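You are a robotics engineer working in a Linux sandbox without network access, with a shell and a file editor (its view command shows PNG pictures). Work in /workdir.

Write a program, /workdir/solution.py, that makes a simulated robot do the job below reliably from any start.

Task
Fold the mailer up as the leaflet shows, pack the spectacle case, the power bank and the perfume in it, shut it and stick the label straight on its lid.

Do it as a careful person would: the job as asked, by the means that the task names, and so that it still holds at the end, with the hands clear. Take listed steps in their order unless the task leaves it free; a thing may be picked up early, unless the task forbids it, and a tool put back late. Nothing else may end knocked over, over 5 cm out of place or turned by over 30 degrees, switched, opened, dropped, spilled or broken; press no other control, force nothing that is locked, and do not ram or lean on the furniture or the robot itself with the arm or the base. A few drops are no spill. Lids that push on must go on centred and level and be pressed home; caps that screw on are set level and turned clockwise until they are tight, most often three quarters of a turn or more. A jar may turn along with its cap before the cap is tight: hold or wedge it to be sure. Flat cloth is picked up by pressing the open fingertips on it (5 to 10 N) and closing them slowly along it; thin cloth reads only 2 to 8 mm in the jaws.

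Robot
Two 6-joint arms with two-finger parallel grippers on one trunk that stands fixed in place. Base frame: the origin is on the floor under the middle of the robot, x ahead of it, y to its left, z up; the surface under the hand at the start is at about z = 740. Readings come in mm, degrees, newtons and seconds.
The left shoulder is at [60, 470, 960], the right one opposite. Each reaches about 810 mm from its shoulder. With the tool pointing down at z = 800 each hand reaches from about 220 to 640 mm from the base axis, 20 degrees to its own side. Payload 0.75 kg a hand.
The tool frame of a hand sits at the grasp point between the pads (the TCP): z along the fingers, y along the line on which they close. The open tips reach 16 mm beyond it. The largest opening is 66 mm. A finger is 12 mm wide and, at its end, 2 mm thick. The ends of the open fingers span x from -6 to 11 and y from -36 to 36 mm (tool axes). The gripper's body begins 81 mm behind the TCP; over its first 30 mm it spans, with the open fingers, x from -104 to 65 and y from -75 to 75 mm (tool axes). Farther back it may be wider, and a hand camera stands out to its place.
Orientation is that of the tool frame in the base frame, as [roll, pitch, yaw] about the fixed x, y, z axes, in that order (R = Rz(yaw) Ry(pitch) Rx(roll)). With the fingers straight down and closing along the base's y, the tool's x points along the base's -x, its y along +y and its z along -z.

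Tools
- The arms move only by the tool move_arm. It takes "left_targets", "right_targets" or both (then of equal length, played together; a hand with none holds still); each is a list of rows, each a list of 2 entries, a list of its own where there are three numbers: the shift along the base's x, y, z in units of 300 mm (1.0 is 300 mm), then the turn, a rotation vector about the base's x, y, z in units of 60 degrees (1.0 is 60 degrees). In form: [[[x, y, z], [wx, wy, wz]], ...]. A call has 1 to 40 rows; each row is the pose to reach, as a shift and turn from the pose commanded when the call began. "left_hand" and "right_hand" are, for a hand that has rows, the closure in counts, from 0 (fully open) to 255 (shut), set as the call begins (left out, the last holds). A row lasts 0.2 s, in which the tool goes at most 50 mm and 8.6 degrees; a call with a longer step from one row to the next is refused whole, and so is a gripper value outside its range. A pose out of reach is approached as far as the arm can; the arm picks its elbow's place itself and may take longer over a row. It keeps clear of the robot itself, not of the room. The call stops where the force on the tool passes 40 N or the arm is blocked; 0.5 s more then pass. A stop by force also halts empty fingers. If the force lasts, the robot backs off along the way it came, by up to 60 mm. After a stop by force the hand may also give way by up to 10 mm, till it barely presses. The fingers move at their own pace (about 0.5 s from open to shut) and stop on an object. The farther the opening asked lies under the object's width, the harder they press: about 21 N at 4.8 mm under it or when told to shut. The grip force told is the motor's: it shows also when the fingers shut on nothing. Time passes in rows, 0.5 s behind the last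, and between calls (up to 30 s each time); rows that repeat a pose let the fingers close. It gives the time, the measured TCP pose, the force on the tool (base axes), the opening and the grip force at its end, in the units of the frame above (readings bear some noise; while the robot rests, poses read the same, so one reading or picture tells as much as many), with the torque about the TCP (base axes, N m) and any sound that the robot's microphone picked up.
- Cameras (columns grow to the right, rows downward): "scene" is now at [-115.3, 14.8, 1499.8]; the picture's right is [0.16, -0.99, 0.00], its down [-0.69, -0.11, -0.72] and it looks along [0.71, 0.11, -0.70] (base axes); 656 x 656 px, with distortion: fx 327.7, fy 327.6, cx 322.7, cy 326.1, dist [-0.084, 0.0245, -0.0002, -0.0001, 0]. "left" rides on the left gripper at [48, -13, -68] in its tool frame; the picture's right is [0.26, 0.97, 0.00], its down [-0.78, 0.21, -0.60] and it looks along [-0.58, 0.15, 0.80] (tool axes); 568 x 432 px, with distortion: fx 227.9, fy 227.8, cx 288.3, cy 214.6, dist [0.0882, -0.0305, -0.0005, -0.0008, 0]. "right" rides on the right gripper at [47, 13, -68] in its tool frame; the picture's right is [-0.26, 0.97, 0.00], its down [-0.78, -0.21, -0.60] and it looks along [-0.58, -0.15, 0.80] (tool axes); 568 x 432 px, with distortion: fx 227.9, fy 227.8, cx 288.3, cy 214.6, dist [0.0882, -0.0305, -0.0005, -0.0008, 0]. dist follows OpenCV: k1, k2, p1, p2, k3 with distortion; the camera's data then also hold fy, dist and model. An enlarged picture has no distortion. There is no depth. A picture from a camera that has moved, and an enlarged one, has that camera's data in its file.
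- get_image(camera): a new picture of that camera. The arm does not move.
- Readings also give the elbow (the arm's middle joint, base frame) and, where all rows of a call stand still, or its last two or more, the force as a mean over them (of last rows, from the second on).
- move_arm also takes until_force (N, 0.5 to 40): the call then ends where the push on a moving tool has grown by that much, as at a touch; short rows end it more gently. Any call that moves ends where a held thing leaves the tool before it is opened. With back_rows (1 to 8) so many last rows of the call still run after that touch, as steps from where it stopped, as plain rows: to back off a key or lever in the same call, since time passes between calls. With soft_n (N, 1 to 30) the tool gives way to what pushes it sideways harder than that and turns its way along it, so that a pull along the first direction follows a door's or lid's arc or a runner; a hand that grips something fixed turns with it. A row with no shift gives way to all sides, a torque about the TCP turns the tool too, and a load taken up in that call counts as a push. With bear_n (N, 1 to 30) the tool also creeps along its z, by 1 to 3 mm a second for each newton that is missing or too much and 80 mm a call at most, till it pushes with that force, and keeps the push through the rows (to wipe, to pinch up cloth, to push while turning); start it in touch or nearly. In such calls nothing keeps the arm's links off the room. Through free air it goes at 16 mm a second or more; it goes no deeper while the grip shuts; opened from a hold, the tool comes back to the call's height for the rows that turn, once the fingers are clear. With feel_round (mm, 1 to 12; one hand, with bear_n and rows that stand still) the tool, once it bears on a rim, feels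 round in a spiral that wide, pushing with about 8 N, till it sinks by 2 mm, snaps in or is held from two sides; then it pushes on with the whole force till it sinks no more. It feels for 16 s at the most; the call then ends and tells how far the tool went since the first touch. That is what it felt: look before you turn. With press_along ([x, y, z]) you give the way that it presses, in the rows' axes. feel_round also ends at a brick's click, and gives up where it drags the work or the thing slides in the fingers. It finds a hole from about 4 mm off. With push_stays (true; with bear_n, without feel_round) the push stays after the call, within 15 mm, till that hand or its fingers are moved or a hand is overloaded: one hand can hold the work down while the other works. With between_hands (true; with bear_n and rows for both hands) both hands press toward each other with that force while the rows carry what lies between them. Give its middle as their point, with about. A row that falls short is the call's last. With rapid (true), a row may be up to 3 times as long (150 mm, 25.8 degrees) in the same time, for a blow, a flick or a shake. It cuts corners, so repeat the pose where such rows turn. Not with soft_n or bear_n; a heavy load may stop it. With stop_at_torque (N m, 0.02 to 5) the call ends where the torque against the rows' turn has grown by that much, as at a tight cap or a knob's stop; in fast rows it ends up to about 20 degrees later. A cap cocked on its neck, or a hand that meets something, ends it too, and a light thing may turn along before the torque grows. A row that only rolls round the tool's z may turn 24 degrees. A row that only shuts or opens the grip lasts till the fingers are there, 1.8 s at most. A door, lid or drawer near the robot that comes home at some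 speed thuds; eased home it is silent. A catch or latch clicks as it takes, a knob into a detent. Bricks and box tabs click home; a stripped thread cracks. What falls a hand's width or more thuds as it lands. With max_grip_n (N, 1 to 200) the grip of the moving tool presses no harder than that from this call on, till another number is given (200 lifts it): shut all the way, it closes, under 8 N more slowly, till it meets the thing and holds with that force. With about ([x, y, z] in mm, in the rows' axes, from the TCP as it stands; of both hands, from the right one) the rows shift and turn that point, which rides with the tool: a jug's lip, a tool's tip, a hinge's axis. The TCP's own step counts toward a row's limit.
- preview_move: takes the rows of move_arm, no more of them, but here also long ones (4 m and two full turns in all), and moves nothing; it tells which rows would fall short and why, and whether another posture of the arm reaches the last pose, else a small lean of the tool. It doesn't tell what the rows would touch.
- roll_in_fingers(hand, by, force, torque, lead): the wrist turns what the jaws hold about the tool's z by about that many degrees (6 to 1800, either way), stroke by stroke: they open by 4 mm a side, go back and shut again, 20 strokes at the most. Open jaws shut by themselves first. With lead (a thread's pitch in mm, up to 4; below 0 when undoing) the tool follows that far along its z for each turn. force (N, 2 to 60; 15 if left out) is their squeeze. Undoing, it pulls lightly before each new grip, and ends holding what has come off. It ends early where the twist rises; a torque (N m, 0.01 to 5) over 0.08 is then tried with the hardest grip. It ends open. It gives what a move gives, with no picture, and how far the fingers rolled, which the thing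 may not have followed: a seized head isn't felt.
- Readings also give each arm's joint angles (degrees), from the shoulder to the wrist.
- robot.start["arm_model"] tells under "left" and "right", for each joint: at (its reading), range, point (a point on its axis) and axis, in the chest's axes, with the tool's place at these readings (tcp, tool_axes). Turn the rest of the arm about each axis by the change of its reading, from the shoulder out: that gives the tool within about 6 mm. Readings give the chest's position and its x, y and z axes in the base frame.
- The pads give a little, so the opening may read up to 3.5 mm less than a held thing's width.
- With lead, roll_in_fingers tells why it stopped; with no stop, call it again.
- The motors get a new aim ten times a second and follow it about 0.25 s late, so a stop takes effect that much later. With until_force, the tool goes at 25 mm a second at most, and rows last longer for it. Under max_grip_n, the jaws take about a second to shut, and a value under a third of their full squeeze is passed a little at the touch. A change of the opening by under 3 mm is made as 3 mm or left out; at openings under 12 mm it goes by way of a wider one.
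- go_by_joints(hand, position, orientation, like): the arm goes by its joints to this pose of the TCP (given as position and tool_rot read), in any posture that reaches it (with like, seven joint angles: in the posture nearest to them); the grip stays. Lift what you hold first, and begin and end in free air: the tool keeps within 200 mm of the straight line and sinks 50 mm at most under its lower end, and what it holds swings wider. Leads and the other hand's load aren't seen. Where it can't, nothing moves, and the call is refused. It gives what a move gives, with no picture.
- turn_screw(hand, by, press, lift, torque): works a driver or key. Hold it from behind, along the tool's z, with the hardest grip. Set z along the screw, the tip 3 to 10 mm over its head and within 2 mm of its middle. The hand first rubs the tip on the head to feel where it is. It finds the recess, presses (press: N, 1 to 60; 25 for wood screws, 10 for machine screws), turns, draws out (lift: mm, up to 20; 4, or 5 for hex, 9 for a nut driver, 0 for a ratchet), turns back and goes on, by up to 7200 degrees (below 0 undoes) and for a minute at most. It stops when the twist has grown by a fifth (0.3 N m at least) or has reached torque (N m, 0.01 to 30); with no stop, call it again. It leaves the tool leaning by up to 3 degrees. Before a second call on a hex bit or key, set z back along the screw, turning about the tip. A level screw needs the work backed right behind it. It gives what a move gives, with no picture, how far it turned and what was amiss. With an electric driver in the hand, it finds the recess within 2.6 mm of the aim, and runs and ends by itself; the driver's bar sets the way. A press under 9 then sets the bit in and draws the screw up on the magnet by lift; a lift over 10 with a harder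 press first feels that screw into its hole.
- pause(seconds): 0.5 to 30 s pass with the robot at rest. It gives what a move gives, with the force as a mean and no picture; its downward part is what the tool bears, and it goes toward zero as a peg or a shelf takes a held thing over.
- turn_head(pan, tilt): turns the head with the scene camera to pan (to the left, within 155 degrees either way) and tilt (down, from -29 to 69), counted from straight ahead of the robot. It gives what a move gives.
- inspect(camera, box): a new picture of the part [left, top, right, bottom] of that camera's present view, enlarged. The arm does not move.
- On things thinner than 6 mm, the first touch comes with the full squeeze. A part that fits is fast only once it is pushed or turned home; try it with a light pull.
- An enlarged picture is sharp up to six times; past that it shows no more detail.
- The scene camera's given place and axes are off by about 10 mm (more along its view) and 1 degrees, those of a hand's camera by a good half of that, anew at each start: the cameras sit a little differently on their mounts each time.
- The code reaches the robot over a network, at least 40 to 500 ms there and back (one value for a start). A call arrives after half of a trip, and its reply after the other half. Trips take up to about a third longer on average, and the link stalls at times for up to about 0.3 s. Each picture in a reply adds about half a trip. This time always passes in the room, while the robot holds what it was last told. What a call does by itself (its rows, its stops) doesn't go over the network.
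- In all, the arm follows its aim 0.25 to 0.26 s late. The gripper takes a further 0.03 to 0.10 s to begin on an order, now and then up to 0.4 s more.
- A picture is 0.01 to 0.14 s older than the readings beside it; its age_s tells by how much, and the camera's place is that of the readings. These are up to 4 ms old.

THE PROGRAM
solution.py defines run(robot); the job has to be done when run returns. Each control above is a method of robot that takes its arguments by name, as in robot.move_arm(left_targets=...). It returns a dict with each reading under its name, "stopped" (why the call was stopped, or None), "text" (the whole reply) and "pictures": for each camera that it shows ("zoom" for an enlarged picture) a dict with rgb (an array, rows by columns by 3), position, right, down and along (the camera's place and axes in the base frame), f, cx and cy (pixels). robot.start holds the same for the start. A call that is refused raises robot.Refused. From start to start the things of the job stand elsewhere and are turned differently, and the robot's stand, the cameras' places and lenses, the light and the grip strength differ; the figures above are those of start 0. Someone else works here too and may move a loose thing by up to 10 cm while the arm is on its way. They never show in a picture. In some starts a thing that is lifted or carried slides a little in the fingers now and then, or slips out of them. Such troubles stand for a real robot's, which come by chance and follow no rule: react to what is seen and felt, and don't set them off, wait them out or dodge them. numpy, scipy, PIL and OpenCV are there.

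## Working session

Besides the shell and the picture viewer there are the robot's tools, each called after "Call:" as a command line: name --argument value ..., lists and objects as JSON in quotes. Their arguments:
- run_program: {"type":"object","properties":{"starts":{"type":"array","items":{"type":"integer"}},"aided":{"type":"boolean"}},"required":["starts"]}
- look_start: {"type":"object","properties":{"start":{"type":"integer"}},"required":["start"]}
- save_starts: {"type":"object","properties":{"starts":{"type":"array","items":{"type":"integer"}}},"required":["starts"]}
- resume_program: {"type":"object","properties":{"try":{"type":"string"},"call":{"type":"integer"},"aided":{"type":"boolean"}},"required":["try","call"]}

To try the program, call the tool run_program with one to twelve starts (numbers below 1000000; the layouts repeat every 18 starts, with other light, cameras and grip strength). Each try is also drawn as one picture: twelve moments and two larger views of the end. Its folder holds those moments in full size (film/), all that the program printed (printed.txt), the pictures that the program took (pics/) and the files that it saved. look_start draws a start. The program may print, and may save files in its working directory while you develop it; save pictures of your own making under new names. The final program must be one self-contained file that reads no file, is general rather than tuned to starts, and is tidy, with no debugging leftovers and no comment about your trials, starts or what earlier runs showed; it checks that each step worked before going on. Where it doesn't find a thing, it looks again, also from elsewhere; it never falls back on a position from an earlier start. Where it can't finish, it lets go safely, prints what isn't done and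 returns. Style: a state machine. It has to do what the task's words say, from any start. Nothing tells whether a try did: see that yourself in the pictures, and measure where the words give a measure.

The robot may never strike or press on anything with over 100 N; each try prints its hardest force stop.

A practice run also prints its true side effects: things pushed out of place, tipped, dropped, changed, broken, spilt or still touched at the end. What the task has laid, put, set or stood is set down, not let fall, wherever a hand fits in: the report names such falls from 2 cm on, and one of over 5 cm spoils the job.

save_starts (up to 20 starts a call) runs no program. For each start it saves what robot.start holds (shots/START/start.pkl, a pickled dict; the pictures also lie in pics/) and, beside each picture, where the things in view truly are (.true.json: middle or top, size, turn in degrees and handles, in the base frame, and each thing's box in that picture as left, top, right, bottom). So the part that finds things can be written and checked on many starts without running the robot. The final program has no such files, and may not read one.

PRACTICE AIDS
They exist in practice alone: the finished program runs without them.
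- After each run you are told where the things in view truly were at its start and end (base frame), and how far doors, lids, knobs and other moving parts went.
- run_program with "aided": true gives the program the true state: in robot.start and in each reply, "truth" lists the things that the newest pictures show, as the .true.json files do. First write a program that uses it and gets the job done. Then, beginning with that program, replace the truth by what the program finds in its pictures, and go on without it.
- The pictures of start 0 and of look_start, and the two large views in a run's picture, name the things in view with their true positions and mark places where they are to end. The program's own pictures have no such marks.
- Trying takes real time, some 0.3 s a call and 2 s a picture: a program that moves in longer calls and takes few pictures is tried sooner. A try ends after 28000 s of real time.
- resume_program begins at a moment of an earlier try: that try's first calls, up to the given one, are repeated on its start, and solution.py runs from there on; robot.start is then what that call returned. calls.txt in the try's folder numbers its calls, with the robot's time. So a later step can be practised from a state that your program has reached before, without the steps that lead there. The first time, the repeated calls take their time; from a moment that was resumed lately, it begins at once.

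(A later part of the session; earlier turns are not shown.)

```bash
cd /workdir/dev && cat job.py core.py
```

```text
# ---------------------------------------------------------------- the state machine

# Where the mailer is to stand for each stage (x, y, turn), and the zones round it (x from, x to, y from, y to, in its
# axes) that its flaps and the hands then need.
FLAPS, WALLS = (-56, 56, -228, 228), (-62, 70, -105, 105)
STANDS = {"back wall": ((315, 0, 20), (FLAPS, (59, 295, -140, 140))),
          "front wall": ((414, 10, -2), (FLAPS, (-110, 80, -240, 0))),
          "left side": ((390, -5, -16), (FLAPS, (-30, 60, 0, 275))),
          "right flap": ((390, 125, 16), (WALLS, (-20, 70, -344, 0))),
          "right roll": ((390, 75, 16), (WALLS, (-90, 20, -285, 0))),
          "packing": ((380, 20, 0), (WALLS,))}

# What a state does, the creases to look at after trouble, and the state in which to go on then, if another.
State = namedtuple("State", "action creases fallback", defaults=[None])


class Job(Labeller):
    """Each state does one step and checks it. After trouble the hands withdraw and the step is tried anew."""

    def __init__(self, robot):
        super().__init__(robot)
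        self.stands = {}

    def do_plan(self):
        """Chooses places for the mailer that keep clear of the goods and the label's feeder."""
        edge = np.array([(a, b, 0) for t in np.linspace(-0.5, 0.5, 15) for s in (-0.5, 0.5) for a, b in ((t, s), (s, t))])
        things = np.vstack([self.seek_good(good).at(edge * good.size) for good in GOODS]
                           + [self.seek_label().at(edge * [120, 118, 0] + [51, 0, 0])])
        self.park(*HANDS)

        def clearance(place, zones):
            x, y, _ = place.local(things).T
            return min(np.max([x0 - x, x - x1, y0 - y, y - y1], 0).min() for x0, x1, y0, y1 in zones)

        for stage, (usual, zones) in STANDS.items():
            places = [Place(*usual).changed((0, y, 0)) for y in sorted(range(-40, 61, 5), key=abs)]
            self.stands[stage] = max(places, key=lambda place: min(15, clearance(place, zones)))
            say('   stand', stage, self.stands[stage].origin, clearance(self.stands[stage], zones))

    def bring_blank(self, stage, *creases):
        """Drags the blank till it lies near its place."""
        for _ in range(3):
            if self.box.near(self.stands[stage], 14, 4):
                return
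            self.drag(self.stands[stage])
            self.see(*creases)
        require(self.box.near(self.stands[stage], 30, 8), "the mailer does not slide")

    def bring_box(self, hand, grip, stage, force, *creases):
        """Slides the mailer to its place by the hand that pinches it."""
        self.carry(hand, grip, self.stands[stage], force)
        self.see(*creases)
        require(self.box.near(self.stands[stage], 25, 7), "the mailer does not slide")

    def do_lid_edge(self):
        for _ in range(5):
            self.bring_blank("back wall", "lid")
            if self.angles["lid"] + self.angles["back"] >= 2.5:
                return
            self.lift_lid()
            self.see("lid")
        require(self.angles["lid"] >= 2.5, "the lid has fallen back flat")

    def do_back_wall(self):
        self.raise_back_wall()
        self.clear()
        self.expect({"back": (26, 70)})

    def do_front_edge(self):
        self.bring_blank("front wall", "back")
        for _ in range(4):
            if self.angles["front"] >= 9:
                return
            self.lift_front_wall()
            self.see("front", "back")
        require(self.angles["front"] >= 6, "the front wall has fallen back flat")

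    def do_front_wall(self):
        self.raise_front_wall()
        self.clear()
        self.angles.update({f"{side} front ear": -41.0 for side in HANDS})
        self.expect({"front": (77, 104)}, "back", "left front ear", "right front ear")

    def do_front_ear(self, side):
        hand, holder = self.pair(side)
        self.take_front_wall(holder)
        self.fold_front_ear(hand)
        self.expect({f"{side} front ear": (72, 108)}, "back")

    def do_back_ear(self, side):
        hand, holder = self.pair(side)
        self.take_front_wall(holder)
        self.fold_back_ear(hand, self.angles["back"])
        self.expect({f"{side} back ear": (68, 108)}, "back")

    def do_left_flap(self):
        holder, hinge, (point, R) = self.right, Crease((59, 45, 0), (-1, 0, 0), 0), self.wall_grip()
        self.take_front_wall(holder)
        self.bring_box(holder, (point, R), "left side", 14, "back")
        self.raise_side(self.left, holder, (point, R), (hinge.carry(16, point), hinge.turn(16) @ R), 8)
        self.leave_front_wall(holder)
        self.expect({"left outer": (30, 70), "left top": (15, 70)}, "back")

    def do_left_roll(self):
        holder, rest, heard = self.right, self.angles["back"], self.rig.clicks
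        self.take_back_ear(holder, rest)
        self.draw_back_wall(holder, rest, 68)
        self.roll_side(self.left, lambda: self.draw_back_wall(holder, 68, 88))
        self.latch(self.left, heard)
        self.leave_back_ear(holder)
        self.rolled("left")

    def do_right_flap(self):
        holder, hinge, (point, R) = self.left, Crease((0, 99.4, 0), (0, -1, 0), 0), self.roll_grip()
        self.take_roll(holder)
        self.bring_box(holder, (point, R), "right flap", 10, "back", "lid")
        self.raise_side(self.right, holder, (point, R), (hinge.carry(7, vec(*point)), self.roll_grip(10)[1]), 19)
        self.expect({"right outer": (30, 70), "right top": (15, 70)})

    def do_right_roll(self):
        heard = self.rig.clicks
        self.take_roll(self.left)
        self.bring_box(self.left, self.roll_grip(), "right roll", 14, "right outer", "right top")
        self.roll_side(self.right, lambda: None)
        self.latch(self.right, heard)
        self.leave_roll(self.right)
        self.rolled("right")

    def rolled(self, side):
        self.angles.update({"front": 90.0, "back": 90.0, f"{side} front ear": 90.0, f"{side} back ear": 90.0,
                            f"{side} outer": 90.0, f"{side} top": 85.0, f"{side} inner": 95.0})

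    def do_place(self):
        self.take_roll(self.left)
        self.carry(self.left, self.roll_grip(), self.stands["packing"], 4)
        self.leave_roll(self.left)
        self.clear()
        self.expect({"left outer": (80, 100), "right outer": (80, 100)}, "lid")
        self.park(*HANDS)

    def do_pack(self, good):
        self.put_good(good, self.take_good(good))
        self.park("left")
        self.check_packed(good)

    def do_wing(self, side):
        hand, holder = self.pair(side)
        self.fold_wing(hand, holder, self.angles["lid"])
        self.clear()
        self.expect({f"{side} wing": (78, 108)}, "lid")

    def do_tuck(self):
        self.hold_rim(self.right)
        self.crease_tuck(self.left, self.angles["lid"])
        self.expect({"tuck": (28, 62)}, "lid")

    def do_shut(self):
        self.hold_rim(self.right)
        self.steer_tuck(self.left, self.angles["lid"], self.angles["tuck"])
        self.right.let_go(130)
        self.holding["right"] = None
        self.clear()
        self.check_shut()

    def do_peel(self):
        self.park(*HANDS)
        self.peel_label()

    def do_lay(self):
        self.lay_label(self.aim_label())

    def do_press(self):
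        self.press_label()
        self.park(*HANDS)
        self.check_label()

    def pair(self, side):
        """The hand on a side and the other one."""
        return self.hands[::SIDE[side]]

    def withdraw(self, keep=()):
        """Lets go of everything, but for what the hands to keep are carrying, and takes both hands off the mailer."""
        self.rig.take(self.robot.pause(seconds=1.5))
        if self.arms["left"].gap < 12:
            self.taken.pop("left", None)
        for hand in self.hands:
            (p, R), name = hand.arm.pose(), hand.name
            hand.arm.trim = np.zeros(3)
            self.rig.go(name, (p, R))
            if name in self.taken:
                hand.rise(150, step=12)
                if name not in keep:
                    self.put_back(name)
            elif p[2] < TABLE + 150:
                self.rig.grip(name, min(OPEN, hand.arm.gap + 20), max_grip_n=200)
                self.rig.go(name, (p - R[:, 2] * 30 + UP * 20, R), step=12)
                hand.rise(150, step=20)
            self.holding[name] = None
        if self.box:
            self.clear(*[hand for hand in self.hands if hand.name not in self.taken])

    def recover(self, state):
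        self.withdraw(keep=["right"])
        if state.creases is not None:
            self.see(*state.creases)

    def states(self):
        """The states by name, in their order."""
        ears = (("front", self.do_front_ear), ("back", self.do_back_ear))
        return {
            "find the mailer": State(self.survey, None),
            "calibrate": State(self.calibrate, None, "find the mailer"),
            "find the other things": State(self.do_plan, None),
            "lift the lid": State(self.do_lid_edge, ["lid"]),
            "raise the back wall": State(self.do_back_wall, ["back", "lid"], "lift the lid"),
            "lift the front wall": State(self.do_front_edge, ["front", "back"]),
            "raise the front wall": State(self.do_front_wall, ["front", "back"], "lift the front wall"),
            **{f"fold the {side} {end} ear": State(partial(action, side), ["front", "back", f"{side} {end} ear"])
               for side in HANDS[::-1] for end, action in ears},
            "raise the left flap": State(self.do_left_flap, ["back", "left outer", "left top"]),
            "roll the left wall": State(self.do_left_roll, ["back", "left outer", "left top"]),
            "raise the right flap": State(self.do_right_flap, ["right outer", "right top"]),
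            "roll the right wall": State(self.do_right_roll, ["right outer", "right top"]),
            "place the mailer": State(self.do_place, ["lid"]),
            **{f"pack the {good.name}": State(partial(self.do_pack, good), ["lid"]) for good in GOODS},
            **{f"fold the {side} wing": State(partial(self.do_wing, side), ["lid", f"{side} wing"]) for side in HANDS},
            "fold the tuck": State(self.do_tuck, ["lid", "tuck"]),
            "shut the lid": State(self.do_shut, []),
            "peel the label": State(self.do_peel, []),
            "lay the label": State(self.do_lay, None),
            "press the label on": State(self.do_press, None),
        }

    def run(self, step="find the mailer"):
        states, troubles, recovering = self.states(), Counter(), False
        order = [*states, "done"]
        while step != "done":
            try:
                if recovering:
                    self.recover(states[step])
                    step, recovering = states[step].fallback or step, False
                else:
                    self.enter(step)
                    states[step].action()
                    step = order[order.index(step) + 1]
            except (Trouble, self.robot.Refused) as trouble:
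                say(f"TROUBLE {step}: {trouble}")
                self.mark('trouble', self.left)
                troubles[step] += 1
                recovering = True
                if troubles[step] >= TRIES:
                    with suppress(Trouble, self.robot.Refused):
                        self.withdraw()
                    print(f"Stopped, as {trouble}. Not done: " + ", ".join(order[order.index(step):-1]) + ".")
                    return
        print("The mailer is folded, packed, shut and labelled.")
"""Folds the mailer, packs it, shuts it and labels it."""
import re
from collections import Counter, namedtuple
from contextlib import suppress
from functools import partial
from itertools import product, takewhile

import cv2
import numpy as np
from scipy.ndimage import map_coordinates
from scipy.optimize import least_squares
from scipy.spatial.transform import Rotation

HANDS = ("left", "right")
SIDE = {"left": 1, "right": -1}
OTHER = {"left": "right", "right": "left"}
TABLE = 740.0
UP = np.array([0.0, 0.0, 1.0])
DOWN = np.diag([-1.0, 1.0, -1.0])
OPEN, SHUT = 66.0, 0.0
TRIES = 3


class Trouble(Exception):
    """A step did not work."""


class Halt(Trouble):
    """A move was stopped or fell short."""


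def require(condition, complaint):
    if not condition:
        raise Trouble(complaint)


# ---------------------------------------------------------------- geometry

def vec(*values):
    return np.array(values, float)


def unit(v):
    v = np.asarray(v, float)
    return v / np.linalg.norm(v)


def rot(v):
    """Rotation matrix of a rotation vector in degrees."""
    return cv2.Rodrigues(np.radians(np.asarray(v, float)))[0]


def rotvec(R):
    return np.degrees(Rotation.from_matrix(R).as_rotvec())


def Rx(a):
    c, s = np.cos(np.radians(a)), np.sin(np.radians(a))
    return np.array([[1, 0, 0], [0, c, -s], [0, s, c]])


def Ry(a):
    c, s = np.cos(np.radians(a)), np.sin(np.radians(a))
    return np.array([[c, 0, s], [0, 1, 0], [-s, 0, c]])


def Rz(a):
    c, s = np.cos(np.radians(a)), np.sin(np.radians(a))
    return np.array([[c, -s, 0], [s, c, 0], [0, 0, 1]])


def wrap(a, period=360.0):
    return (a + period / 2) % period - period / 2


def leaning(heading, lean, roll=0.0):
    """Tool axes with the fingers leaning from straight down toward a heading; at roll 0 the jaws are level."""
    return Rz(heading) @ Ry(-lean) @ DOWN @ Rz(roll)


def axes(along, closing):
    """Tool axes from the way that the fingers point and the way of the tool's y."""
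    z = unit(along)
    y = unit(closing - z * (closing @ z))
    return np.column_stack([np.cross(y, z), y, z])


# ---------------------------------------------------------------- arms

UPPER_ARM, FOREARM, HAND_LENGTH = vec(59.55, 0, 300), 300.0, 199.75
JOINT_RANGE = np.array([[-175, 175], [-104, 70], [2, 178], [-175, 175], [-105, 126], [-175, 175]], float)
JOINT_LAG = vec(0.1, 0.7, 0.4, 0.2, 0.2, 0.22)       # degrees by which a moving joint trails its command
JOINT_GIVE = vec(0.8, 0.215, 0.27, 0.5, 0.27, 1.0)   # degrees by which it gives for each N m
TIP = vec(0, 0, 16)
Row = namedtuple("Row", "aim q way push command")


def shoulder(hand):
    return vec(60, 470 * SIDE[hand], 960)


def links(hand, q):
    """Elbow, wrist, TCP and tool axes of the ideal arm."""
    s = -SIDE[hand]
    upper = Rz(s * q[0]) @ Ry(q[1])
    fore = upper @ Ry(q[2])
    tool = fore @ Rz(s * q[3]) @ Ry(q[4]) @ Rz(s * q[5])
    elbow = shoulder(hand) + upper @ UPPER_ARM
    wrist = elbow + fore[:, 2] * FOREARM
    return elbow, wrist, wrist + tool[:, 2] * HAND_LENGTH, tool


def solve_joints(hand, p, R, like=None):
    """Joint angles of the ideal arm for a TCP pose, or None where it is too far."""
    s = -SIDE[hand]
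    w = p - R[:, 2] * HAND_LENGTH - shoulder(hand)
    out, far, upper = np.hypot(w[0], w[1]), np.linalg.norm(w), np.linalg.norm(UPPER_ARM)
    if not 60 < far < upper + FOREARM:
        return None
    lift = np.arctan2(out, w[2]) - np.arccos((upper ** 2 + far ** 2 - FOREARM ** 2) / (2 * upper * far))
    fore = np.degrees(np.arctan2(out - upper * np.sin(lift), w[2] - upper * np.cos(lift)))
    turn = np.degrees(np.arctan2(w[1], w[0]))
    pitch = np.degrees(lift - np.arctan2(UPPER_ARM[0], UPPER_ARM[2]))
    M = (Rz(turn) @ Ry(fore)).T @ R
    a, b, c = np.degrees([np.arctan2(M[1, 2], M[0, 2]), np.arccos(np.clip(M[2, 2], -1, 1)),
                          np.arctan2(M[2, 1], -M[2, 0])])
    both = [wrap(vec(s * turn, pitch, fore - pitch, s * (a + flip), b * (1 - flip / 90), s * (c + flip)))
            for flip in (0, 180)]
    return both[0] if like is None else min(both, key=lambda q: np.abs(q - like).sum())


def joint_loads(hand, q, push):
    """Torques (N m) about the joints from the arm's weight, and those that make the fingertips exert a force."""
    elbow, wrist, p, R = links(hand, q)
    s, root = -SIDE[hand], shoulder(hand)
    base = Rz(s * q[0])
    axis = np.array([s * UP, base[:, 1], base[:, 1], s * unit(wrist - elbow),
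                     (base @ Ry(q[1] + q[2]) @ Rz(s * q[3]))[:, 1], s * R[:, 2]])
    origin = np.array([root, root, elbow, wrist, wrist, wrist])
    masses = ((0.8, root + 0.7 * (elbow - root), 2), (0.75, elbow + 0.55 * (wrist - elbow), 3),
              (0.75, wrist + R @ vec(-8, 0, 95), 6))
    weight = sum(-9.81e-3 * kg * np.cross(axis, at - origin)[:, 2] * (np.arange(6) < joints) for kg, at, joints in masses)
    return weight, np.cross(axis, p + R @ TIP - origin) @ push / 1000


class Arm:
    """One arm's readings, its commanded pose and the errors that lie between its readings and the truth."""

    def __init__(self, hand):
        self.hand = hand
        self.errors = np.zeros(17)      # joint zeros (6), shoulder shift (3) and tilt (2), camera shift (3) and turn (3)
        self.way = np.zeros(6)          # the way that each joint went last, -1 to 1
        self.sag = vec(0, 0.17, 0.17, 0.7, 0.6, 0)      # degrees by which a joint sinks for each N m of weight
        self.trim = np.zeros(3)
        self.push = np.zeros(3)         # the force that the fingertips are told to exert
        self.opening = OPEN
        self.read = self.q = self.force = self.gap = self.commanded = self.aim = self.aim_q = None

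    def take(self, reply):
        R = Rotation.from_euler("xyz", reply[self.hand + "_tool_rot"], degrees=True).as_matrix()
        self.read = np.array(reply[self.hand + "_position"], float), R
        told = np.delete(np.array(reply[self.hand + "_joint angles"], float), 2)
        exact = solve_joints(self.hand, *self.read, like=told)
        self.q = exact if exact is not None and np.abs(exact - told).max() < 0.4 else told
        self.force = np.array(reply[self.hand + "_force"], float)
        self.gap = reply[self.hand + "_finger_gap"]

    def pose(self, q=None, errors=None):
        """The true TCP pose at these readings."""
        e = self.errors if errors is None else errors
        p, R = links(self.hand, (self.q if q is None else q) + e[:6])[2:]
        tilt, root = rot([e[9], e[10], 0]), shoulder(self.hand)
        return root + e[6:9] + tilt @ (p - root), tilt @ R

    def point(self, offset=TIP):
        p, R = self.pose()
        return p + R @ offset

    def readings_for(self, p, R, like=None):
        """The joint readings at which the TCP truly has this pose, or None."""
        e, root = self.errors, shoulder(self.hand)
        tilt = rot([e[9], e[10], 0])
        q = solve_joints(self.hand, root + tilt.T @ (p - e[6:9] - root), tilt.T @ R, like)
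        return None if q is None else q - e[:6]

    def command_for(self, q, way, push):
        """The pose to command so that the joints come to these readings."""
        weight, load = joint_loads(self.hand, q, push)
        return links(self.hand, q + way * JOINT_LAG - weight * self.sag + load * JOINT_GIVE)[2:]

    def row(self):
        return Row(self.aim, self.aim_q, self.way, self.push, self.commanded)

    def row_after(self, last, aim, push):
        q = self.readings_for(aim[0] + self.trim, aim[1], last.q)
        if q is None or np.abs(q - last.q).max() > 60 or (np.abs(q - JOINT_RANGE.mean(1)) > np.ptp(JOINT_RANGE, axis=1) / 2 - 2).any():
            raise Trouble(f"the {self.hand} hand does not reach")
        strain = joint_loads(self.hand, q, push - last.push)[1] * JOINT_GIVE
        way = np.clip(last.way + (q - last.q + strain) / 0.25, -1, 1)
        return Row(aim, q, way, push, self.command_for(q, way, push))

    def start_over(self):
        """Aims at where the tool is, as the robot does after a stop."""
        self.commanded, self.aim, self.aim_q = self.read, self.pose(), self.q
        self.way, self.trim, self.push = np.zeros(6), np.zeros(3), np.zeros(3)

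    def learn_sag(self):
        """After a move through free air, learns from where the shoulder and the elbow came to rest."""
        weight = joint_loads(self.hand, self.q, np.zeros(3))[0]
        for joint in (1, 2):
            if abs(self.way[joint]) == 1 and weight[joint] > 2:
                self.sag[joint] += 0.3 * np.clip((self.q - self.aim_q)[joint] / weight[joint], -0.2, 0.2)

    def room(self, p, R):
        """How many degrees the joints keep from their ends and from a straight wrist or elbow."""
        q = self.readings_for(p, R)
        if q is None:
            return -99.0
        return min((q - JOINT_RANGE[:, 0]).min(), (JOINT_RANGE[:, 1] - q).min(), q[4] - 8, q[2] - 18, 168 - q[2])


def span(a, b, step, turn):
    """How many steps of these sizes lie between two poses."""
    return max(np.linalg.norm(b[0] - a[0]) / step, np.linalg.norm(rotvec(b[1] @ a[1].T)) / turn)


def between(a, b, t, pivot=np.zeros(3)):
    """A pose between two, with a point of the tool on a straight line."""
    return pose_at((a[0] + a[1] @ pivot) * (1 - t) + (b[0] + b[1] @ pivot) * t, rot(rotvec(b[1] @ a[1].T) * t) @ a[1], pivot)


def pose_at(point, R, offset=TIP):
    """The TCP pose that puts a point of the tool at a place."""
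    return np.asarray(point, float) - R @ offset, R


def raised(pose, height):
    return vec(*pose[0][:2], max(pose[0][2], height)), pose[1]


class Rig:
    """The robot, moved in true poses."""

    def __init__(self, robot):
        self.robot = robot
        self.arms = {hand: Arm(hand) for hand in HANDS}
        self.scene_error = np.zeros(6)
        self.scene = None
        self.clicks = 0
        self.reply = self.take(robot.start)

    def take(self, reply):
        for arm in self.arms.values():
            arm.take(reply)
        self.clicks += sum(line.count("click") for line in reply["text"].splitlines() if line.startswith("heard"))
        self.reply = reply
        return reply

    def jump(self, hand, pose):
        """Goes to a pose through free air by the joints, after which the commanded pose is known."""
        arm = self.arms[hand]
        q = arm.readings_for(*pose)
        p, R = arm.command_for(q, np.zeros(6), np.zeros(3))
        angles = Rotation.from_matrix(R).as_euler("xyz", degrees=True)
        self.take(self.robot.go_by_joints(hand=hand, position=p.tolist(), orientation=angles.tolist(),
                                          like=np.insert(q, 2, 0).tolist()))
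        arm.commanded, arm.aim, arm.aim_q = (p, R), pose, q
        arm.trim, arm.push, arm.way = np.zeros(3), np.zeros(3), np.zeros(6)

    @staticmethod
    def cut(last, row):
        """A row as so many that none is too long for the robot."""
        parts = int(max(span(last[hand].command, row[hand].command, 48, 8.3) for hand in row)) + 1
        return [{hand: row[hand]._replace(command=between(last[hand].command, row[hand].command, n / parts)) for hand in row}
                for n in range(1, parts + 1)]

    def rows_for(self, paths, pushes, step, turn, pivot):
        """Cuts the paths into rows; a row gives for each hand the aim, its readings, way and push, and the command."""
        rows = [{hand: self.arms[hand].row() for hand in paths}]
        for k in range(max(len(path) for path in paths.values())):
            start = rows[-1]
            goals = {hand: path[min(k, len(path) - 1)] for hand, path in paths.items()}
            push = {hand: pushes[hand][min(k, len(pushes[hand]) - 1)] for hand in paths}
            count = int(np.ceil(max(max(span(start[hand].aim, goal, step, turn), 1,
                                        np.linalg.norm(push[hand] - start[hand].push) / 3)
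                                    for hand, goal in goals.items())))
            for t in np.arange(1, count + 1) / count:
                last = rows[-1]
                rows += self.cut(last, {hand: self.arms[hand].row_after(last[hand], between(start[hand].aim, goal, t, pivot),
                                                                        start[hand].push * (1 - t) + push[hand] * t)
                                        for hand, goal in goals.items()})
        return rows[1:]

    def move(self, paths, step=40.0, turn=7.0, rest=0, grip=None, push=None, pivot=TIP, **options):
        """Moves hands along lists of true poses; push gives the force that a hand is to exert, or one for each pose."""
        pushes = {hand: np.atleast_2d((push or {}).get(hand, np.zeros(3))) for hand in paths}
        rows = self.rows_for(paths, pushes, step, turn, pivot)
        for hand, gap in (grip or {}).items():
            self.arms[hand].opening = gap
        self.play(rows + rows[-1:] * rest, **options)

    def play(self, rows, carrying=False, **options):
        """Sends rows to the robot. Card that springs out of the fingers ends a call; unless a thing is being carried,
        the rows then go on."""
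        while rows:
            count = sum(1 for _ in takewhile(lambda row: all(span(self.arms[hand].commanded, row[hand].command, 1e4, 160) < 1
                                                             for hand in row), rows[:40]))
            call, done, rows = dict(options), rows[:count], rows[count:]
            for hand in done[0]:
                p0, R0 = self.arms[hand].commanded
                call[hand + "_targets"] = [[((p - p0) / 300).tolist(), (rotvec(R @ R0.T) / 60).tolist()]
                                           for p, R in (row[hand].command for row in done)]
                call[hand + "_hand"] = round(255 * (1 - self.arms[hand].opening / OPEN))
            reply = self.take(self.robot.move_arm(**call))
            for hand, row in done[-1].items():
                arm = self.arms[hand]
                arm.aim, arm.aim_q, arm.way, arm.push, arm.commanded = row
            stop = reply["stopped"] or ("a hand fell short of its way" if "out of reach" in reply["text"] else None)
            if stop and "left the tool" in stop and not carrying:
                rows = self.resumed(done[min(count, int(re.search(r"\d+", stop)[0])) - 1:] + rows)
            elif stop:
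                for arm in self.arms.values():
                    arm.start_over()
                raise Halt(stop)

    def resumed(self, rows):
        """The rows that lead both hands from where a stop left them back to these rows."""
        rows = [{hand: row.get(hand, arm.row()) for hand, arm in self.arms.items()} for row in rows]
        for arm in self.arms.values():
            arm.commanded = arm.read
        return self.cut({hand: arm.row() for hand, arm in self.arms.items()}, rows[0]) + rows

    def by_joints(self, hand, pose, start=None):
        """Poses on the way to a pose on which all joints turn evenly."""
        arm = self.arms[hand]
        first, last = arm.aim_q if start is None else arm.readings_for(*start), arm.readings_for(*pose)
        require(first is not None and last is not None, f"the {hand} hand does not reach")
        count = int(np.abs(last - first).max() / 12) + 1
        return [arm.pose(first + (last - first) * t) for t in np.arange(1, count + 1) / count]

    def over(self, hand, pose, height):
        """Poses on the way by the joints to a pose or above it, all at this height or higher."""
        return [raised(stop, height) for stop in self.by_joints(hand, raised(pose, height))]

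    def go(self, hand, *poses, **options):
        for name in ("grip", "push"):
            if name in options:
                options[name] = {hand: options[name]}
        self.move({hand: list(poses)}, **options)

    def shift(self, hand, by, **options):
        p, R = self.arms[hand].aim
        self.go(hand, (p + by, R), **options)

    def grip(self, hand, opening, rest=2, **options):
        self.go(hand, self.arms[hand].aim, grip=opening, rest=rest, **options)

    def miss(self, hand, offset=TIP):
        """By how much a point of the tool falls short of its aim."""
        arm = self.arms[hand]
        return arm.aim[0] + arm.aim[1] @ offset - arm.point(offset)

    def settle(self, hand, offset=TIP, within=0.8, tries=3):
        """Trims the command in free air till the point is at its aim."""
        arm = self.arms[hand]
        for _ in range(tries):
            miss = self.miss(hand, offset)
            if np.linalg.norm(miss) < within:
                break
            arm.trim = np.clip(arm.trim + 0.6 * miss, -6, 6)
            self.go(hand, arm.aim, rest=1)

    def look(self, camera, at=None, half=None):
        """A picture of a camera; with a point and a half width, an enlarged one of what lies round that point."""
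        if at is None:
            view = View(self.robot.get_image(camera=camera)["pictures"][camera])
        else:
            middle = self.scene.project(at)
            size = half * self.scene.focal[0] / ((at - self.scene.pose[0]) @ self.scene.pose[1][:, 2])
            box = np.clip(np.r_[middle - size, middle + size], 0, self.scene.rgb.shape[0]).astype(int)
            view = View(self.robot.inspect(camera=camera, box=box.tolist())["pictures"]["zoom"])
        if camera == "scene":
            view.pose = moved(view.told, self.scene_error)
            if at is None:
                self.scene = view
        else:
            arm = self.arms[camera]
            p, R = arm.read
            view.hand, view.q, view.gap = camera, arm.q, arm.gap
            view.mount = R.T @ (view.told[0] - p), R.T @ view.told[1]
            view.pose = hand_camera(arm, view.q, view.mount)
        return view
```

Call:
run_program --starts '[1,4,6,9,10,11]' --aided true

```text
start 1: the program ran to its end; ended at 254 s after 117 calls; force stops 0; side effects: none; picture: runs/077_start1/film.png
truly, at the start (base frame, mm): mailer middle [346.0, 21.0, 741.0], turned -125.0 degrees; spectacle case middle [302.0, 358.0, 753.0], turned -120.0 degrees; mailer inside top [349.0, 19.0, 743.0], turned -125.0 degrees; power bank middle [488.0, 332.0, 750.0], turned 152.0 degrees; perfume middle [339.0, 470.0, 753.0], turned -4.0 degrees; label middle [459.0, -283.0, 815.0], turned -114.0 degrees; mailer front wall middle [273.0, 73.0, 741.0], turned to 0.0 degrees (shut 90.0, open 0.0); mailer right outer wall middle [271.0, -85.0, 741.0], turned to -0.0 degrees (shut 90.0, open 0.0); mailer right front ear middle [203.0, -26.0, 741.0], turned to -0.0 degrees (shut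 90.0, open 0.0); mailer right wall top middle [251.0, -113.0, 741.0], turned to 0.0 degrees (shut 90.0, open 0.0); mailer back wall middle [420.0, -31.0, 741.0], turned to -0.0 degrees (shut 90.0, open 0.0); mailer right back ear middle [349.0, -129.0, 741.0], turned to 0.0 degrees (shut 90.0, open 0.0); mailer right inner wall middle [231.0, -141.0, 741.0], turned to 0.0 degrees (shut 90.0, open 0.0); mailer left front ear middle [343.0, 172.0, 741.0], turned to -0.0 degrees (shut 90.0, open 0.0); mailer left outer wall middle [421.0, 127.0, 741.0], turned to -0.0 degrees (shut 90.0, open 0.0); mailer left back ear middle [489.0, 69.0, 741.0], turned to 0.0 degrees (shut 90.0, open 0.0)
truly, at the end (base frame, mm): mailer middle [346.0, 21.0, 741.0], turned -125.0 degrees; spectacle case middle [302.0, 358.0, 753.0], turned -120.0 degrees; mailer inside top [349.0, 19.0, 743.0], turned -125.0 degrees; power bank middle [488.0, 332.0, 750.0], turned 152.0 degrees; perfume middle [339.0, 470.0, 753.0], turned -4.0 degrees; label middle [459.0, -283.0, 815.0], turned -114.0 degrees; mailer left front ear middle [343.0, 172.0, 741.0], turned to -0.0 degrees (shut 90.0, open 0.0); label feeder middle [504.0, -304.0, 777.0], turned -114.0 degrees; mailer right lid wing middle [429.0, -173.0, 741.0], turned to 0.0 degrees (shut 90.0, open 0.0); mailer right back ear middle [349.0, -129.0, 741.0], turned to 0.0 degrees (shut 90.0, open 0.0); mailer left inner wall middle [461.0, 184.0, 741.0], turned to 0.0 degrees (shut 90.0, open 0.0); mailer right inner wall middle [231.0, -141.0, 741.0], turned to 0.0 degrees (shut 90.0, open 0.0); mailer left wall top middle [442.0, 156.0, 741.0], turned to 0.0 degrees (shut 90.0, open 0.0); mailer right wall top middle [251.0, -113.0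, 741.0], turned to 0.0 degrees (shut 90.0, open 0.0); mailer left outer wall middle [421.0, 127.0, 741.0], turned to -0.0 degrees (shut 90.0, open 0.0); mailer right outer wall middle [271.0, -85.0, 741.0], turned to -0.0 degrees (shut 90.0, open 0.0)
truly, parts that move: mailer front wall turns from 90 (shut) to 0 (open) degrees: 0 at the start, 0 to 0 on the way, 0 at the end; mailer right outer wall turns from 90 (shut) to 0 (open) degrees: -0 at the start, -0 to -0 on the way, -0 at the end; mailer right front ear turns from 90 (shut) to 0 (open) degrees: -0 at the start, -0 to -0 on the way, -0 at the end; mailer right wall top turns from 90 (shut) to 0 (open) degrees: 0 at the start, 0 to 0 on the way, 0 at the end; mailer back wall turns from 90 (shut) to 0 (open) degrees: -0 at the start, -0 to -0 on the way, -0 at the end; mailer right back ear turns from 90 (shut) to 0 (open) degrees: 0 at the start, 0 to 0 on the way, 0 at the end; mailer right inner wall turns from 90 (shut) to 0 (open) degrees: 0 at the start, 0 to 0 on the way, 0 at the end; mailer left front ear turns from 90 (shut) to 0 (open) degrees: -0 at the start, -0 to -0 on the way, -0 at the end
Stopped, as a hand fell short of its way. Not done: calibrate, find the other things, lift the lid, raise the back wall, lift the front wall, raise the front wall, fold the right front ear, fold the right back ear, fold the left front ear, fold the left back ear, raise the left flap, roll the left wall, raise the right flap, roll the right wall, place the mailer, pack the power bank, pack the perfume, pack the spectacle case, fold the left wing, fold the right wing, fold the tuck, shut the lid, peel the label, lay the label, press the label on.

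start 4: the program ran to its end; ended at 267 s after 117 calls; force stops 0; side effects: none; picture: runs/077_start4/film.png
truly, at the start (base frame, mm): mailer middle [301.0, 92.0, 741.0], turned -123.0 degrees; spectacle case middle [262.0, 385.0, 753.0], turned -46.0 degrees; mailer inside top [304.0, 90.0, 743.0], turned -123.0 degrees; power bank middle [494.0, 305.0, 750.0], turned 157.0 degrees; perfume middle [409.0, 396.0, 753.0], turned 144.0 degrees; label middle [434.0, -290.0, 815.0], turned -127.0 degrees; mailer right back ear middle [310.0, -58.0, 741.0], turned to 0.0 degrees (shut 90.0, open 0.0); mailer right outer wall middle [230.0, -17.0, 741.0], turned to -0.0 degrees (shut 90.0, open 0.0); mailer right wall top middle [211.0, -47.0, 741.0], turned to 0.0 degrees (shut 90.0, open 0.0); mailer back wall middle [377.0, 43.0, 741.0], turned to -0.0 degrees (shut 90.0, open 0.0); mailer right inner wall middle [193.0, -76.0, 741.0], turned to 0.0 degrees (shut 90.0, open 0.0); mailer right lid wing middle [392.0, -98.0, 741.0], turned to 0.0 degrees (shut 90.0, open 0.0); mailer front wall middle [225.0, 141.0, 741.0], turned to 0.0 degrees (shut 90.0, open 0.0); mailer lid middle [452.0, -5.0, 741.0], turned to -0.0 degrees (shut 90.0, open 0.0); mailer left back ear middle [441.0, 145.0, 741.0], turned to 0.0 degrees (shut 90.0, open 0.0); mailer left outer wall middle [371.0, 201.0, 741.0], turned to -0.0 degrees (shut 90.0, open 0.0)
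truly, at the end (base frame, mm): mailer middle [301.0, 92.0, 741.0], turned -123.0 degrees; spectacle case middle [262.0, 385.0, 753.0], turned -46.0 degrees; mailer inside top [304.0, 90.0, 743.0], turned -123.0 degrees; power bank middle [494.0, 305.0, 750.0], turned 157.0 degrees; perfume middle [409.0, 396.0, 753.0], turned 144.0 degrees; label middle [434.0, -290.0, 815.0], turned -127.0 degrees; mailer left front ear middle [291.0, 242.0, 741.0], turned to -0.0 degrees (shut 90.0, open 0.0); mailer left wall top middle [390.0, 230.0, 741.0], turned to 0.0 degrees (shut 90.0, open 0.0); mailer left inner wall middle [409.0, 259.0, 741.0], turned to 0.0 degrees (shut 90.0, open 0.0); mailer left outer wall middle [371.0, 201.0, 741.0], turned to -0.0 degrees (shut 90.0, open 0.0); label feeder middle [474.0, -320.0, 777.0], turned -127.0 degrees; mailer front wall middle [225.0, 141.0, 741.0], turned to 0.0 degrees (shut 90.0, open 0.0); mailer right lid wing middle [392.0, -98.0, 741.0], turned to 0.0 degrees (shut 90.0, open 0.0); mailer left back ear middle [441.0, 145.0, 741.0], turned to 0.0 degrees (shut 90.0, open 0.0); mailer right inner wall middle [193.0, -76.0, 741.0], turned to 0.0 degrees (shut 90.0, open 0.0); mailer right back ear middle [310.0, -58.0, 741.0], turned to 0.0 degrees (shut 90.0, open 0.0)
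truly, parts that move: mailer right back ear turns from 90 (shut) to 0 (open) degrees: 0 at the start, 0 to 0 on the way, 0 at the end; mailer right outer wall turns from 90 (shut) to 0 (open) degrees: -0 at the start, -0 to -0 on the way, -0 at the end; mailer right wall top turns from 90 (shut) to 0 (open) degrees: 0 at the start, 0 to 0 on the way, 0 at the end; mailer back wall turns from 90 (shut) to 0 (open) degrees: -0 at the start, -0 to -0 on the way, -0 at the end; mailer right inner wall turns from 90 (shut) to 0 (open) degrees: 0 at the start, 0 to 0 on the way, 0 at the end; mailer right lid wing turns from 90 (shut) to 0 (open) degrees: 0 at the start, 0 to 0 on the way, 0 at the end; mailer front wall turns from 90 (shut) to 0 (open) degrees: 0 at the start, 0 to 0 on the way, 0 at the end; mailer lid turns from 90 (shut) to 0 (open) degrees: -0 at the start, -0 to -0 on the way, -0 at the end
Stopped, as a hand fell short of its way. Not done: calibrate, find the other things, lift the lid, raise the back wall, lift the front wall, raise the front wall, fold the right front ear, fold the right back ear, fold the left front ear, fold the left back ear, raise the left flap, roll the left wall, raise the right flap, roll the right wall, place the mailer, pack the power bank, pack the perfume, pack the spectacle case, fold the left wing, fold the right wing, fold the tuck, shut the lid, peel the label, lay the label, press the label on.

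start 6: the program ran to its end; ended at 1150 s after 661 calls; force stops 0; side effects: none; picture: runs/077_start6/film.png
truly, at the start (base frame, mm): mailer middle [369.0, 126.0, 741.0], turned -71.0 degrees; spectacle case middle [462.0, 477.0, 753.0], turned -73.0 degrees; mailer inside top [373.0, 128.0, 743.0], turned -71.0 degrees; power bank middle [581.0, 508.0, 750.0], turned 36.0 degrees; perfume middle [414.0, 356.0, 753.0], turned 7.0 degrees; label middle [566.0, -286.0, 815.0], turned -59.0 degrees; mailer left inner wall middle [306.0, 315.0, 741.0], turned to 0.0 degrees (shut 90.0, open 0.0); mailer left wall top middle [317.0, 283.0, 741.0], turned to 0.0 degrees (shut 90.0, open 0.0); mailer left outer wall middle [328.0, 250.0, 741.0], turned to -0.0 degrees (shut 90.0, open 0.0); mailer left back ear middle [415.0, 270.0, 741.0], turned to 0.0 degrees (shut 90.0, open 0.0); mailer right front ear middle [324.0, -17.0, 741.0], turned to -0.0 degrees (shut 90.0, open 0.0); mailer left lid wing middle [505.0, 289.0, 741.0], turned to 0.0 degrees (shut 90.0, open 0.0); mailer front wall middle [284.0, 97.0, 741.0], turned to 0.0 degrees (shut 90.0, open 0.0); mailer left front ear middle [246.0, 213.0, 741.0], turned to -0.0 degrees (shut 90.0, open 0.0); mailer right outer wall middle [411.0, 3.0, 741.0], turned to -0.0 degrees (shut 90.0, open 0.0); mailer right wall top middle [422.0, -30.0, 741.0], turned to 0.0 degrees (shut 90.0, open 0.0)
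truly, at the end (base frame, mm): label middle [376.0, 1.0, 804.0], turned -90.0 degrees; mailer left wall top middle [381.0, 112.0, 805.0], turned to 82.5 degrees (shut 90.0, open 0.0); mailer left outer wall middle [381.0, 115.0, 773.0], turned to 89.6 degrees (shut 90.0, open 0.0); mailer left inner wall middle [381.0, 108.0, 774.0], turned to 96.8 degrees (shut 90.0, open 0.0); mailer right wall top middle [375.0, -78.0, 805.0], turned to 80.5 degrees (shut 90.0, open 0.0); mailer right outer wall middle [375.0, -81.0, 773.0], turned to 89.6 degrees (shut 90.0, open 0.0); mailer right inner wall middle [376.0, -74.0, 775.0], turned to 98.7 degrees (shut 90.0, open 0.0); mailer right lid wing middle [377.0, -69.0, 779.0], turned to 93.3 degrees (shut 90.0, open 0.0); label feeder middle [609.0, -260.0, 777.0], turned -59.0 degrees; mailer lid middle [379.0, 17.0, 802.0], turned to 91.5 degrees (shut 90.0, open 0.0); mailer front wall middle [319.0, 19.0, 773.0], turned to 89.4 degrees (shut 90.0, open 0.0); mailer back wall middle [437.0, 15.0, 773.0], turned to 90.8 degrees (shut 90.0, open 0.0)
truly, parts that move: mailer left inner wall turns from 90 (shut) to 0 (open) degrees: 0 at the start, 0 to 107.4 on the way, 96.8 at the end; mailer left wall top turns from 90 (shut) to 0 (open) degrees: 0 at the start, 0 to 99.2 on the way, 82.5 at the end; mailer left outer wall turns from 90 (shut) to 0 (open) degrees: -0 at the start, -0.3 to 90.4 on the way, 89.6 at the end; mailer left back ear turns from 90 (shut) to 0 (open) degrees: 0 at the start, -1.3 to 159.2 on the way, 89.5 at the end; mailer right front ear turns from 90 (shut) to 0 (open) degrees: -0 at the start, -78.9 to 160.9 on the way, 89.5 at the end; mailer left lid wing turns from 90 (shut) to 0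 (open) degrees: 0 at the start, 0 to 172 on the way, 92.3 at the end; mailer front wall turns from 90 (shut) to 0 (open) degrees: 0 at the start, 0 to 161.7 on the way, 89.4 at the end; mailer left front ear turns from 90 (shut) to 0 (open) degrees: -0 at the start, -78.9 to 158.4 on the way, 89.5 at the end
Stopped, as the label does not lie straight on the lid. Not done: press the label on.

start 9: the program ran to its end; ended at 83 s after 59 calls; force stops 0; side effects: none; picture: runs/077_start9/film.png
truly, at the start (base frame, mm): mailer middle [306.0, 65.0, 741.0], turned -69.0 degrees; spectacle case middle [258.0, 424.0, 753.0], turned 137.0 degrees; mailer inside top [310.0, 67.0, 743.0], turned -69.0 degrees; power bank middle [503.0, 293.0, 750.0], turned -141.0 degrees; perfume middle [396.0, 396.0, 753.0], turned -116.0 degrees; label middle [423.0, -341.0, 815.0], turned -122.0 degrees; mailer right outer wall middle [354.0, -56.0, 741.0], turned to -0.0 degrees (shut 90.0, open 0.0); mailer right wall top middle [366.0, -88.0, 741.0], turned to 0.0 degrees (shut 90.0, open 0.0); mailer right back ear middle [434.0, -15.0, 741.0], turned to 0.0 degrees (shut 90.0, open 0.0); mailer right inner wall middle [379.0, -120.0, 741.0], turned to 0.0 degrees (shut 90.0, open 0.0); mailer right front ear middle [268.0, -80.0, 741.0], turned to -0.0 degrees (shut 90.0, open 0.0); mailer back wall middle [391.0, 98.0, 741.0], turned to -0.0 degrees (shut 90.0, open 0.0); mailer front wall middle [222.0, 32.0, 741.0], turned to 0.0 degrees (shut 90.0, open 0.0); mailer right lid wing middle [514.0, 28.0, 741.0], turned to 0.0 degrees (shut 90.0, open 0.0); mailer lid middle [474.0, 130.0, 741.0], turned to -0.0 degrees (shut 90.0, open 0.0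); mailer left outer wall middle [259.0, 186.0, 741.0], turned to -0.0 degrees (shut 90.0, open 0.0)
truly, at the end (base frame, mm): mailer middle [306.0, 65.0, 741.0], turned -69.0 degrees; spectacle case middle [258.0, 424.0, 753.0], turned 137.0 degrees; mailer inside top [310.0, 67.0, 743.0], turned -69.0 degrees; power bank middle [503.0, 293.0, 750.0], turned -141.0 degrees; perfume middle [396.0, 396.0, 753.0], turned -116.0 degrees; label middle [423.0, -341.0, 815.0], turned -122.0 degrees; mailer left inner wall middle [234.0, 251.0, 741.0], turned to 0.0 degrees (shut 90.0, open 0.0); mailer left wall top middle [246.0, 219.0, 741.0], turned to 0.0 degrees (shut 90.0, open 0.0); mailer left back ear middle [345.0, 210.0, 741.0], turned to 0.0 degrees (shut 90.0, open 0.0); mailer left outer wall middle [259.0, 186.0, 741.0], turned to -0.0 degrees (shut 90.0, open 0.0); label feeder middle [465.0, -368.0, 777.0], turned -122.0 degrees; mailer left lid wing middle [434.0, 233.0, 741.0], turned to 0.0 degrees (shut 90.0, open 0.0); mailer left front ear middle [179.0, 146.0, 741.0], turned to -0.0 degrees (shut 90.0, open 0.0); mailer right inner wall middle [379.0, -120.0, 741.0], turned to 0.0 degrees (shut 90.0, open 0.0); mailer back wall middle [391.0, 98.0, 741.0], turned to -0.0 degrees (shut 90.0, open 0.0); mailer right wall top middle [366.0, -88.0, 741.0], turned to 0.0 degrees (shut 90.0, open 0.0)
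truly, parts that move: mailer right outer wall turns from 90 (shut) to 0 (open) degrees: -0 at the start, -0 to -0 on the way, -0 at the end; mailer right wall top turns from 90 (shut) to 0 (open) degrees: 0 at the start, 0 to 0 on the way, 0 at the end; mailer right back ear turns from 90 (shut) to 0 (open) degrees: 0 at the start, 0 to 0 on the way, 0 at the end; mailer right inner wall turns from 90 (shut) to 0 (open) degrees: 0 at the start, 0 to 0 on the way, 0 at the end; mailer right front ear turns from 90 (shut) to 0 (open) degrees: -0 at the start, -0 to -0 on the way, -0 at the end; mailer back wall turns from 90 (shut) to 0 (open) degrees: -0 at the start, -0 to -0 on the way, -0 at the end; mailer front wall turns from 90 (shut) to 0 (open) degrees: 0 at the start, 0 to 0 on the way, 0 at the end; mailer right lid wing turns from 90 (shut) to 0 (open) degrees: 0 at the start, 0 to 0 on the way, 0 at the end
Stopped, as a hand fell short of its way. Not done: calibrate, find the other things, lift the lid, raise the back wall, lift the front wall, raise the front wall, fold the right front ear, fold the right back ear, fold the left front ear, fold the left back ear, raise the left flap, roll the left wall, raise the right flap, roll the right wall, place the mailer, pack the power bank, pack the perfume, pack the spectacle case, fold the left wing, fold the right wing, fold the tuck, shut the lid, peel the label, lay the label, press the label on.

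start 10: the program ran to its end; ended at 97 s after 63 calls; force stops 0; side effects: none; picture: runs/077_start10/film.png
truly, at the start (base frame, mm): mailer middle [291.0, 51.0, 741.0], turned -63.0 degrees; spectacle case middle [265.0, 437.0, 753.0], turned -57.0 degrees; mailer inside top [295.0, 52.0, 743.0], turned -63.0 degrees; power bank middle [524.0, 357.0, 750.0], turned 55.0 degrees; perfume middle [383.0, 372.0, 753.0], turned -74.0 degrees; label middle [314.0, -356.0, 815.0], turned -76.0 degrees; mailer front wall middle [210.0, 10.0, 741.0], turned to 0.0 degrees (shut 90.0, open 0.0); mailer right front ear middle [265.0, -98.0, 741.0], turned to -0.0 degrees (shut 90.0, open 0.0); mailer right outer wall middle [349.0, -66.0, 741.0], turned to -0.0 degrees (shut 90.0, open 0.0); mailer right wall top middle [365.0, -97.0, 741.0], turned to 0.0 degrees (shut 90.0, open 0.0); mailer back wall middle [372.0, 91.0, 741.0], turned to -0.0 degrees (shut 90.0, open 0.0); mailer right back ear middle [425.0, -18.0, 741.0], turned to 0.0 degrees (shut 90.0, open 0.0); mailer right inner wall middle [380.0, -128.0, 741.0], turned to 0.0 degrees (shut 90.0, open 0.0); mailer left outer wall middle [233.0, 167.0, 741.0], turned to -0.0 degrees (shut 90.0, open 0.0); mailer left back ear middle [317.0, 199.0, 741.0], turned to 0.0 degrees (shut 90.0, open 0.0); mailer left wall top middle [218.0, 198.0, 741.0], turned to 0.0 degrees (shut 90.0, open 0.0)
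truly, at the end (base frame, mm): mailer middle [291.0, 51.0, 741.0], turned -63.0 degrees; spectacle case middle [265.0, 437.0, 753.0], turned -57.0 degrees; mailer inside top [295.0, 52.0, 743.0], turned -63.0 degrees; power bank middle [524.0, 357.0, 750.0], turned 55.0 degrees; perfume middle [383.0, 372.0, 753.0], turned -74.0 degrees; label middle [314.0, -356.0, 815.0], turned -76.0 degrees; label feeder middle [363.0, -344.0, 777.0], turned -76.0 degrees; mailer left inner wall middle [202.0, 229.0, 741.0], turned to 0.0 degrees (shut 90.0, open 0.0); mailer left back ear middle [317.0, 199.0, 741.0], turned to 0.0 degrees (shut 90.0, open 0.0); mailer left wall top middle [218.0, 198.0, 741.0], turned to 0.0 degrees (shut 90.0, open 0.0); mailer left outer wall middle [233.0, 167.0, 741.0], turned to -0.0 degrees (shut 90.0, open 0.0); mailer left lid wing middle [403.0, 230.0, 741.0], turned to 0.0 degrees (shut 90.0, open 0.0); mailer right inner wall middle [380.0, -128.0, 741.0], turned to 0.0 degrees (shut 90.0, open 0.0); mailer right front ear middle [265.0, -98.0, 741.0], turned to -0.0 degrees (shut 90.0, open 0.0); mailer left front ear middle [157.0, 119.0, 741.0], turned to -0.0 degrees (shut 90.0, open 0.0); mailer right wall top middle [365.0, -97.0, 741.0], turned to 0.0 degrees (shut 90.0, open 0.0)
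truly, parts that move: mailer front wall turns from 90 (shut) to 0 (open) degrees: 0 at the start, 0 to 0 on the way, 0 at the end; mailer right front ear turns from 90 (shut) to 0 (open) degrees: -0 at the start, -0 to -0 on the way, -0 at the end; mailer right outer wall turns from 90 (shut) to 0 (open) degrees: -0 at the start, -0 to -0 on the way, -0 at the end; mailer right wall top turns from 90 (shut) to 0 (open) degrees: 0 at the start, 0 to 0 on the way, 0 at the end; mailer back wall turns from 90 (shut) to 0 (open) degrees: -0 at the start, -0 to -0 on the way, -0 at the end; mailer right back ear turns from 90 (shut) to 0 (open) degrees: 0 at the start, 0 to 0 on the way, 0 at the end; mailer right inner wall turns from 90 (shut) to 0 (open) degrees: 0 at the start, 0 to 0 on the way, 0 at the end; mailer left outer wall turns from 90 (shut) to 0 (open) degrees: -0 at the start, -0 to -0 on the way, -0 at the end
Stopped, as a hand fell short of its way. Not done: calibrate, find the other things, lift the lid, raise the back wall, lift the front wall, raise the front wall, fold the right front ear, fold the right back ear, fold the left front ear, fold the left back ear, raise the left flap, roll the left wall, raise the right flap, roll the right wall, place the mailer, pack the power bank, pack the perfume, pack the spectacle case, fold the left wing, fold the right wing, fold the tuck, shut the lid, peel the label, lay the label, press the label on.

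start 11: the program ran to its end; ended at 651 s after 427 calls; force stops 0; side effects: none; picture: runs/077_start11/film.png
truly, at the start (base frame, mm): mailer middle [349.0, 44.0, 741.0], turned -104.0 degrees; spectacle case middle [306.0, 334.0, 753.0], turned -75.0 degrees; mailer inside top [353.0, 43.0, 743.0], turned -104.0 degrees; power bank middle [323.0, 476.0, 750.0], turned -71.0 degrees; perfume middle [502.0, 343.0, 753.0], turned 135.0 degrees; label middle [390.0, -415.0, 815.0], turned -93.0 degrees; mailer left inner wall middle [398.0, 237.0, 741.0], turned to 0.0 degrees (shut 90.0, open 0.0); mailer right front ear middle [232.0, -51.0, 741.0], turned to -0.0 degrees (shut 90.0, open 0.0); mailer left wall top middle [390.0, 204.0, 741.0], turned to 0.0 degrees (shut 90.0, open 0.0); mailer right outer wall middle [317.0, -82.0, 741.0], turned to -0.0 degrees (shut 90.0, open 0.0); mailer left front ear middle [293.0, 183.0, 741.0], turned to -0.0 degrees (shut 90.0, open 0.0); mailer right wall top middle [308.0, -116.0, 741.0], turned to 0.0 degrees (shut 90.0, open 0.0); mailer front wall middle [261.0, 66.0, 741.0], turned to 0.0 degrees (shut 90.0, open 0.0); mailer left outer wall middle [381.0, 170.0, 741.0], turned to -0.0 degrees (shut 90.0, open 0.0); mailer right inner wall middle [300.0, -149.0, 741.0], turned to 0.0 degrees (shut 90.0, open 0.0); mailer right back ear middle [405.0, -96.0, 741.0], turned to 0.0 degrees (shut 90.0, open 0.0)
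truly, at the end (base frame, mm): mailer middle [384.0, 18.0, 741.0], turned -89.0 degrees; spectacle case middle [306.0, 334.0, 753.0], turned -75.0 degrees; mailer inside top [388.0, 19.0, 743.0], turned -89.0 degrees; power bank middle [388.0, 49.0, 753.0], turned -179.0 degrees; perfume middle [502.0, 343.0, 753.0], turned 135.0 degrees; label middle [390.0, -415.0, 815.0], turned -93.0 degrees; label feeder middle [440.0, -418.0, 777.0], turned -93.0 degrees; mailer left lid wing middle [434.0, 129.0, 862.0], turned to 5.2 degrees (shut 90.0, open 0.0); mailer left wall top middle [383.0, 114.0, 805.0], turned to 81.2 degrees (shut 90.0, open 0.0); mailer right lid wing middle [439.0, -91.0, 862.0], turned to 0.1 degrees (shut 90.0, open 0.0); mailer left outer wall middle [383.0, 117.0, 773.0], turned to 89.6 degrees (shut 90.0, open 0.0); mailer left inner wall middle [383.0, 110.0, 775.0], turned to 98.0 degrees (shut 90.0, open 0.0); mailer left back ear middle [416.0, 114.0, 772.0], turned to 89.5 degrees (shut 90.0, open 0.0); mailer right wall top middle [385.0, -77.0, 805.0], turned to 80.0 degrees (shut 90.0, open 0.0); mailer right outer wall middle [385.0, -80.0, 773.0], turned to 89.6 degrees (shut 90.0, open 0.0); mailer right inner wall middle [385.0, -73.0, 775.0], turned to 99.2 degrees (shut 90.0, open 0.0)
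truly, parts that move: mailer left inner wall turns from 90 (shut) to 0 (open) degrees: 0 at the start, 0 to 109.5 on the way, 98 at the end; mailer right front ear turns from 90 (shut) to 0 (open) degrees: -0 at the start, -78.9 to 158.3 on the way, 89.5 at the end; mailer left wall top turns from 90 (shut) to 0 (open) degrees: 0 at the start, 0 to 99.2 on the way, 81.2 at the end; mailer right outer wall turns from 90 (shut) to 0 (open) degrees: -0 at the start, -2 to 90.4 on the way, 89.6 at the end; mailer left front ear turns from 90 (shut) to 0 (open) degrees: -0 at the start, -78.9 to 157.7 on the way, 89.5 at the end; mailer right wall top turns from 90 (shut) to 0 (open) degrees: 0 at the start, 0 to 99.6 on the way, 80 at the end; mailer front wall turns from 90 (shut) to 0 (open) degrees: 0 at the start, 0 to 161.8 on the way, 89.3 at the end; mailer left outer wall turns from 90 (shut) to 0 (open) degrees: -0 at the start, -0 to 90.5 on the way, 89.6 at the end
Stopped, as the perfume is not where it was. Not done: pack the perfume, pack the spectacle case, fold the left wing, fold the right wing, fold the tuck, shut the lid, peel the label, lay the label, press the label on.
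```

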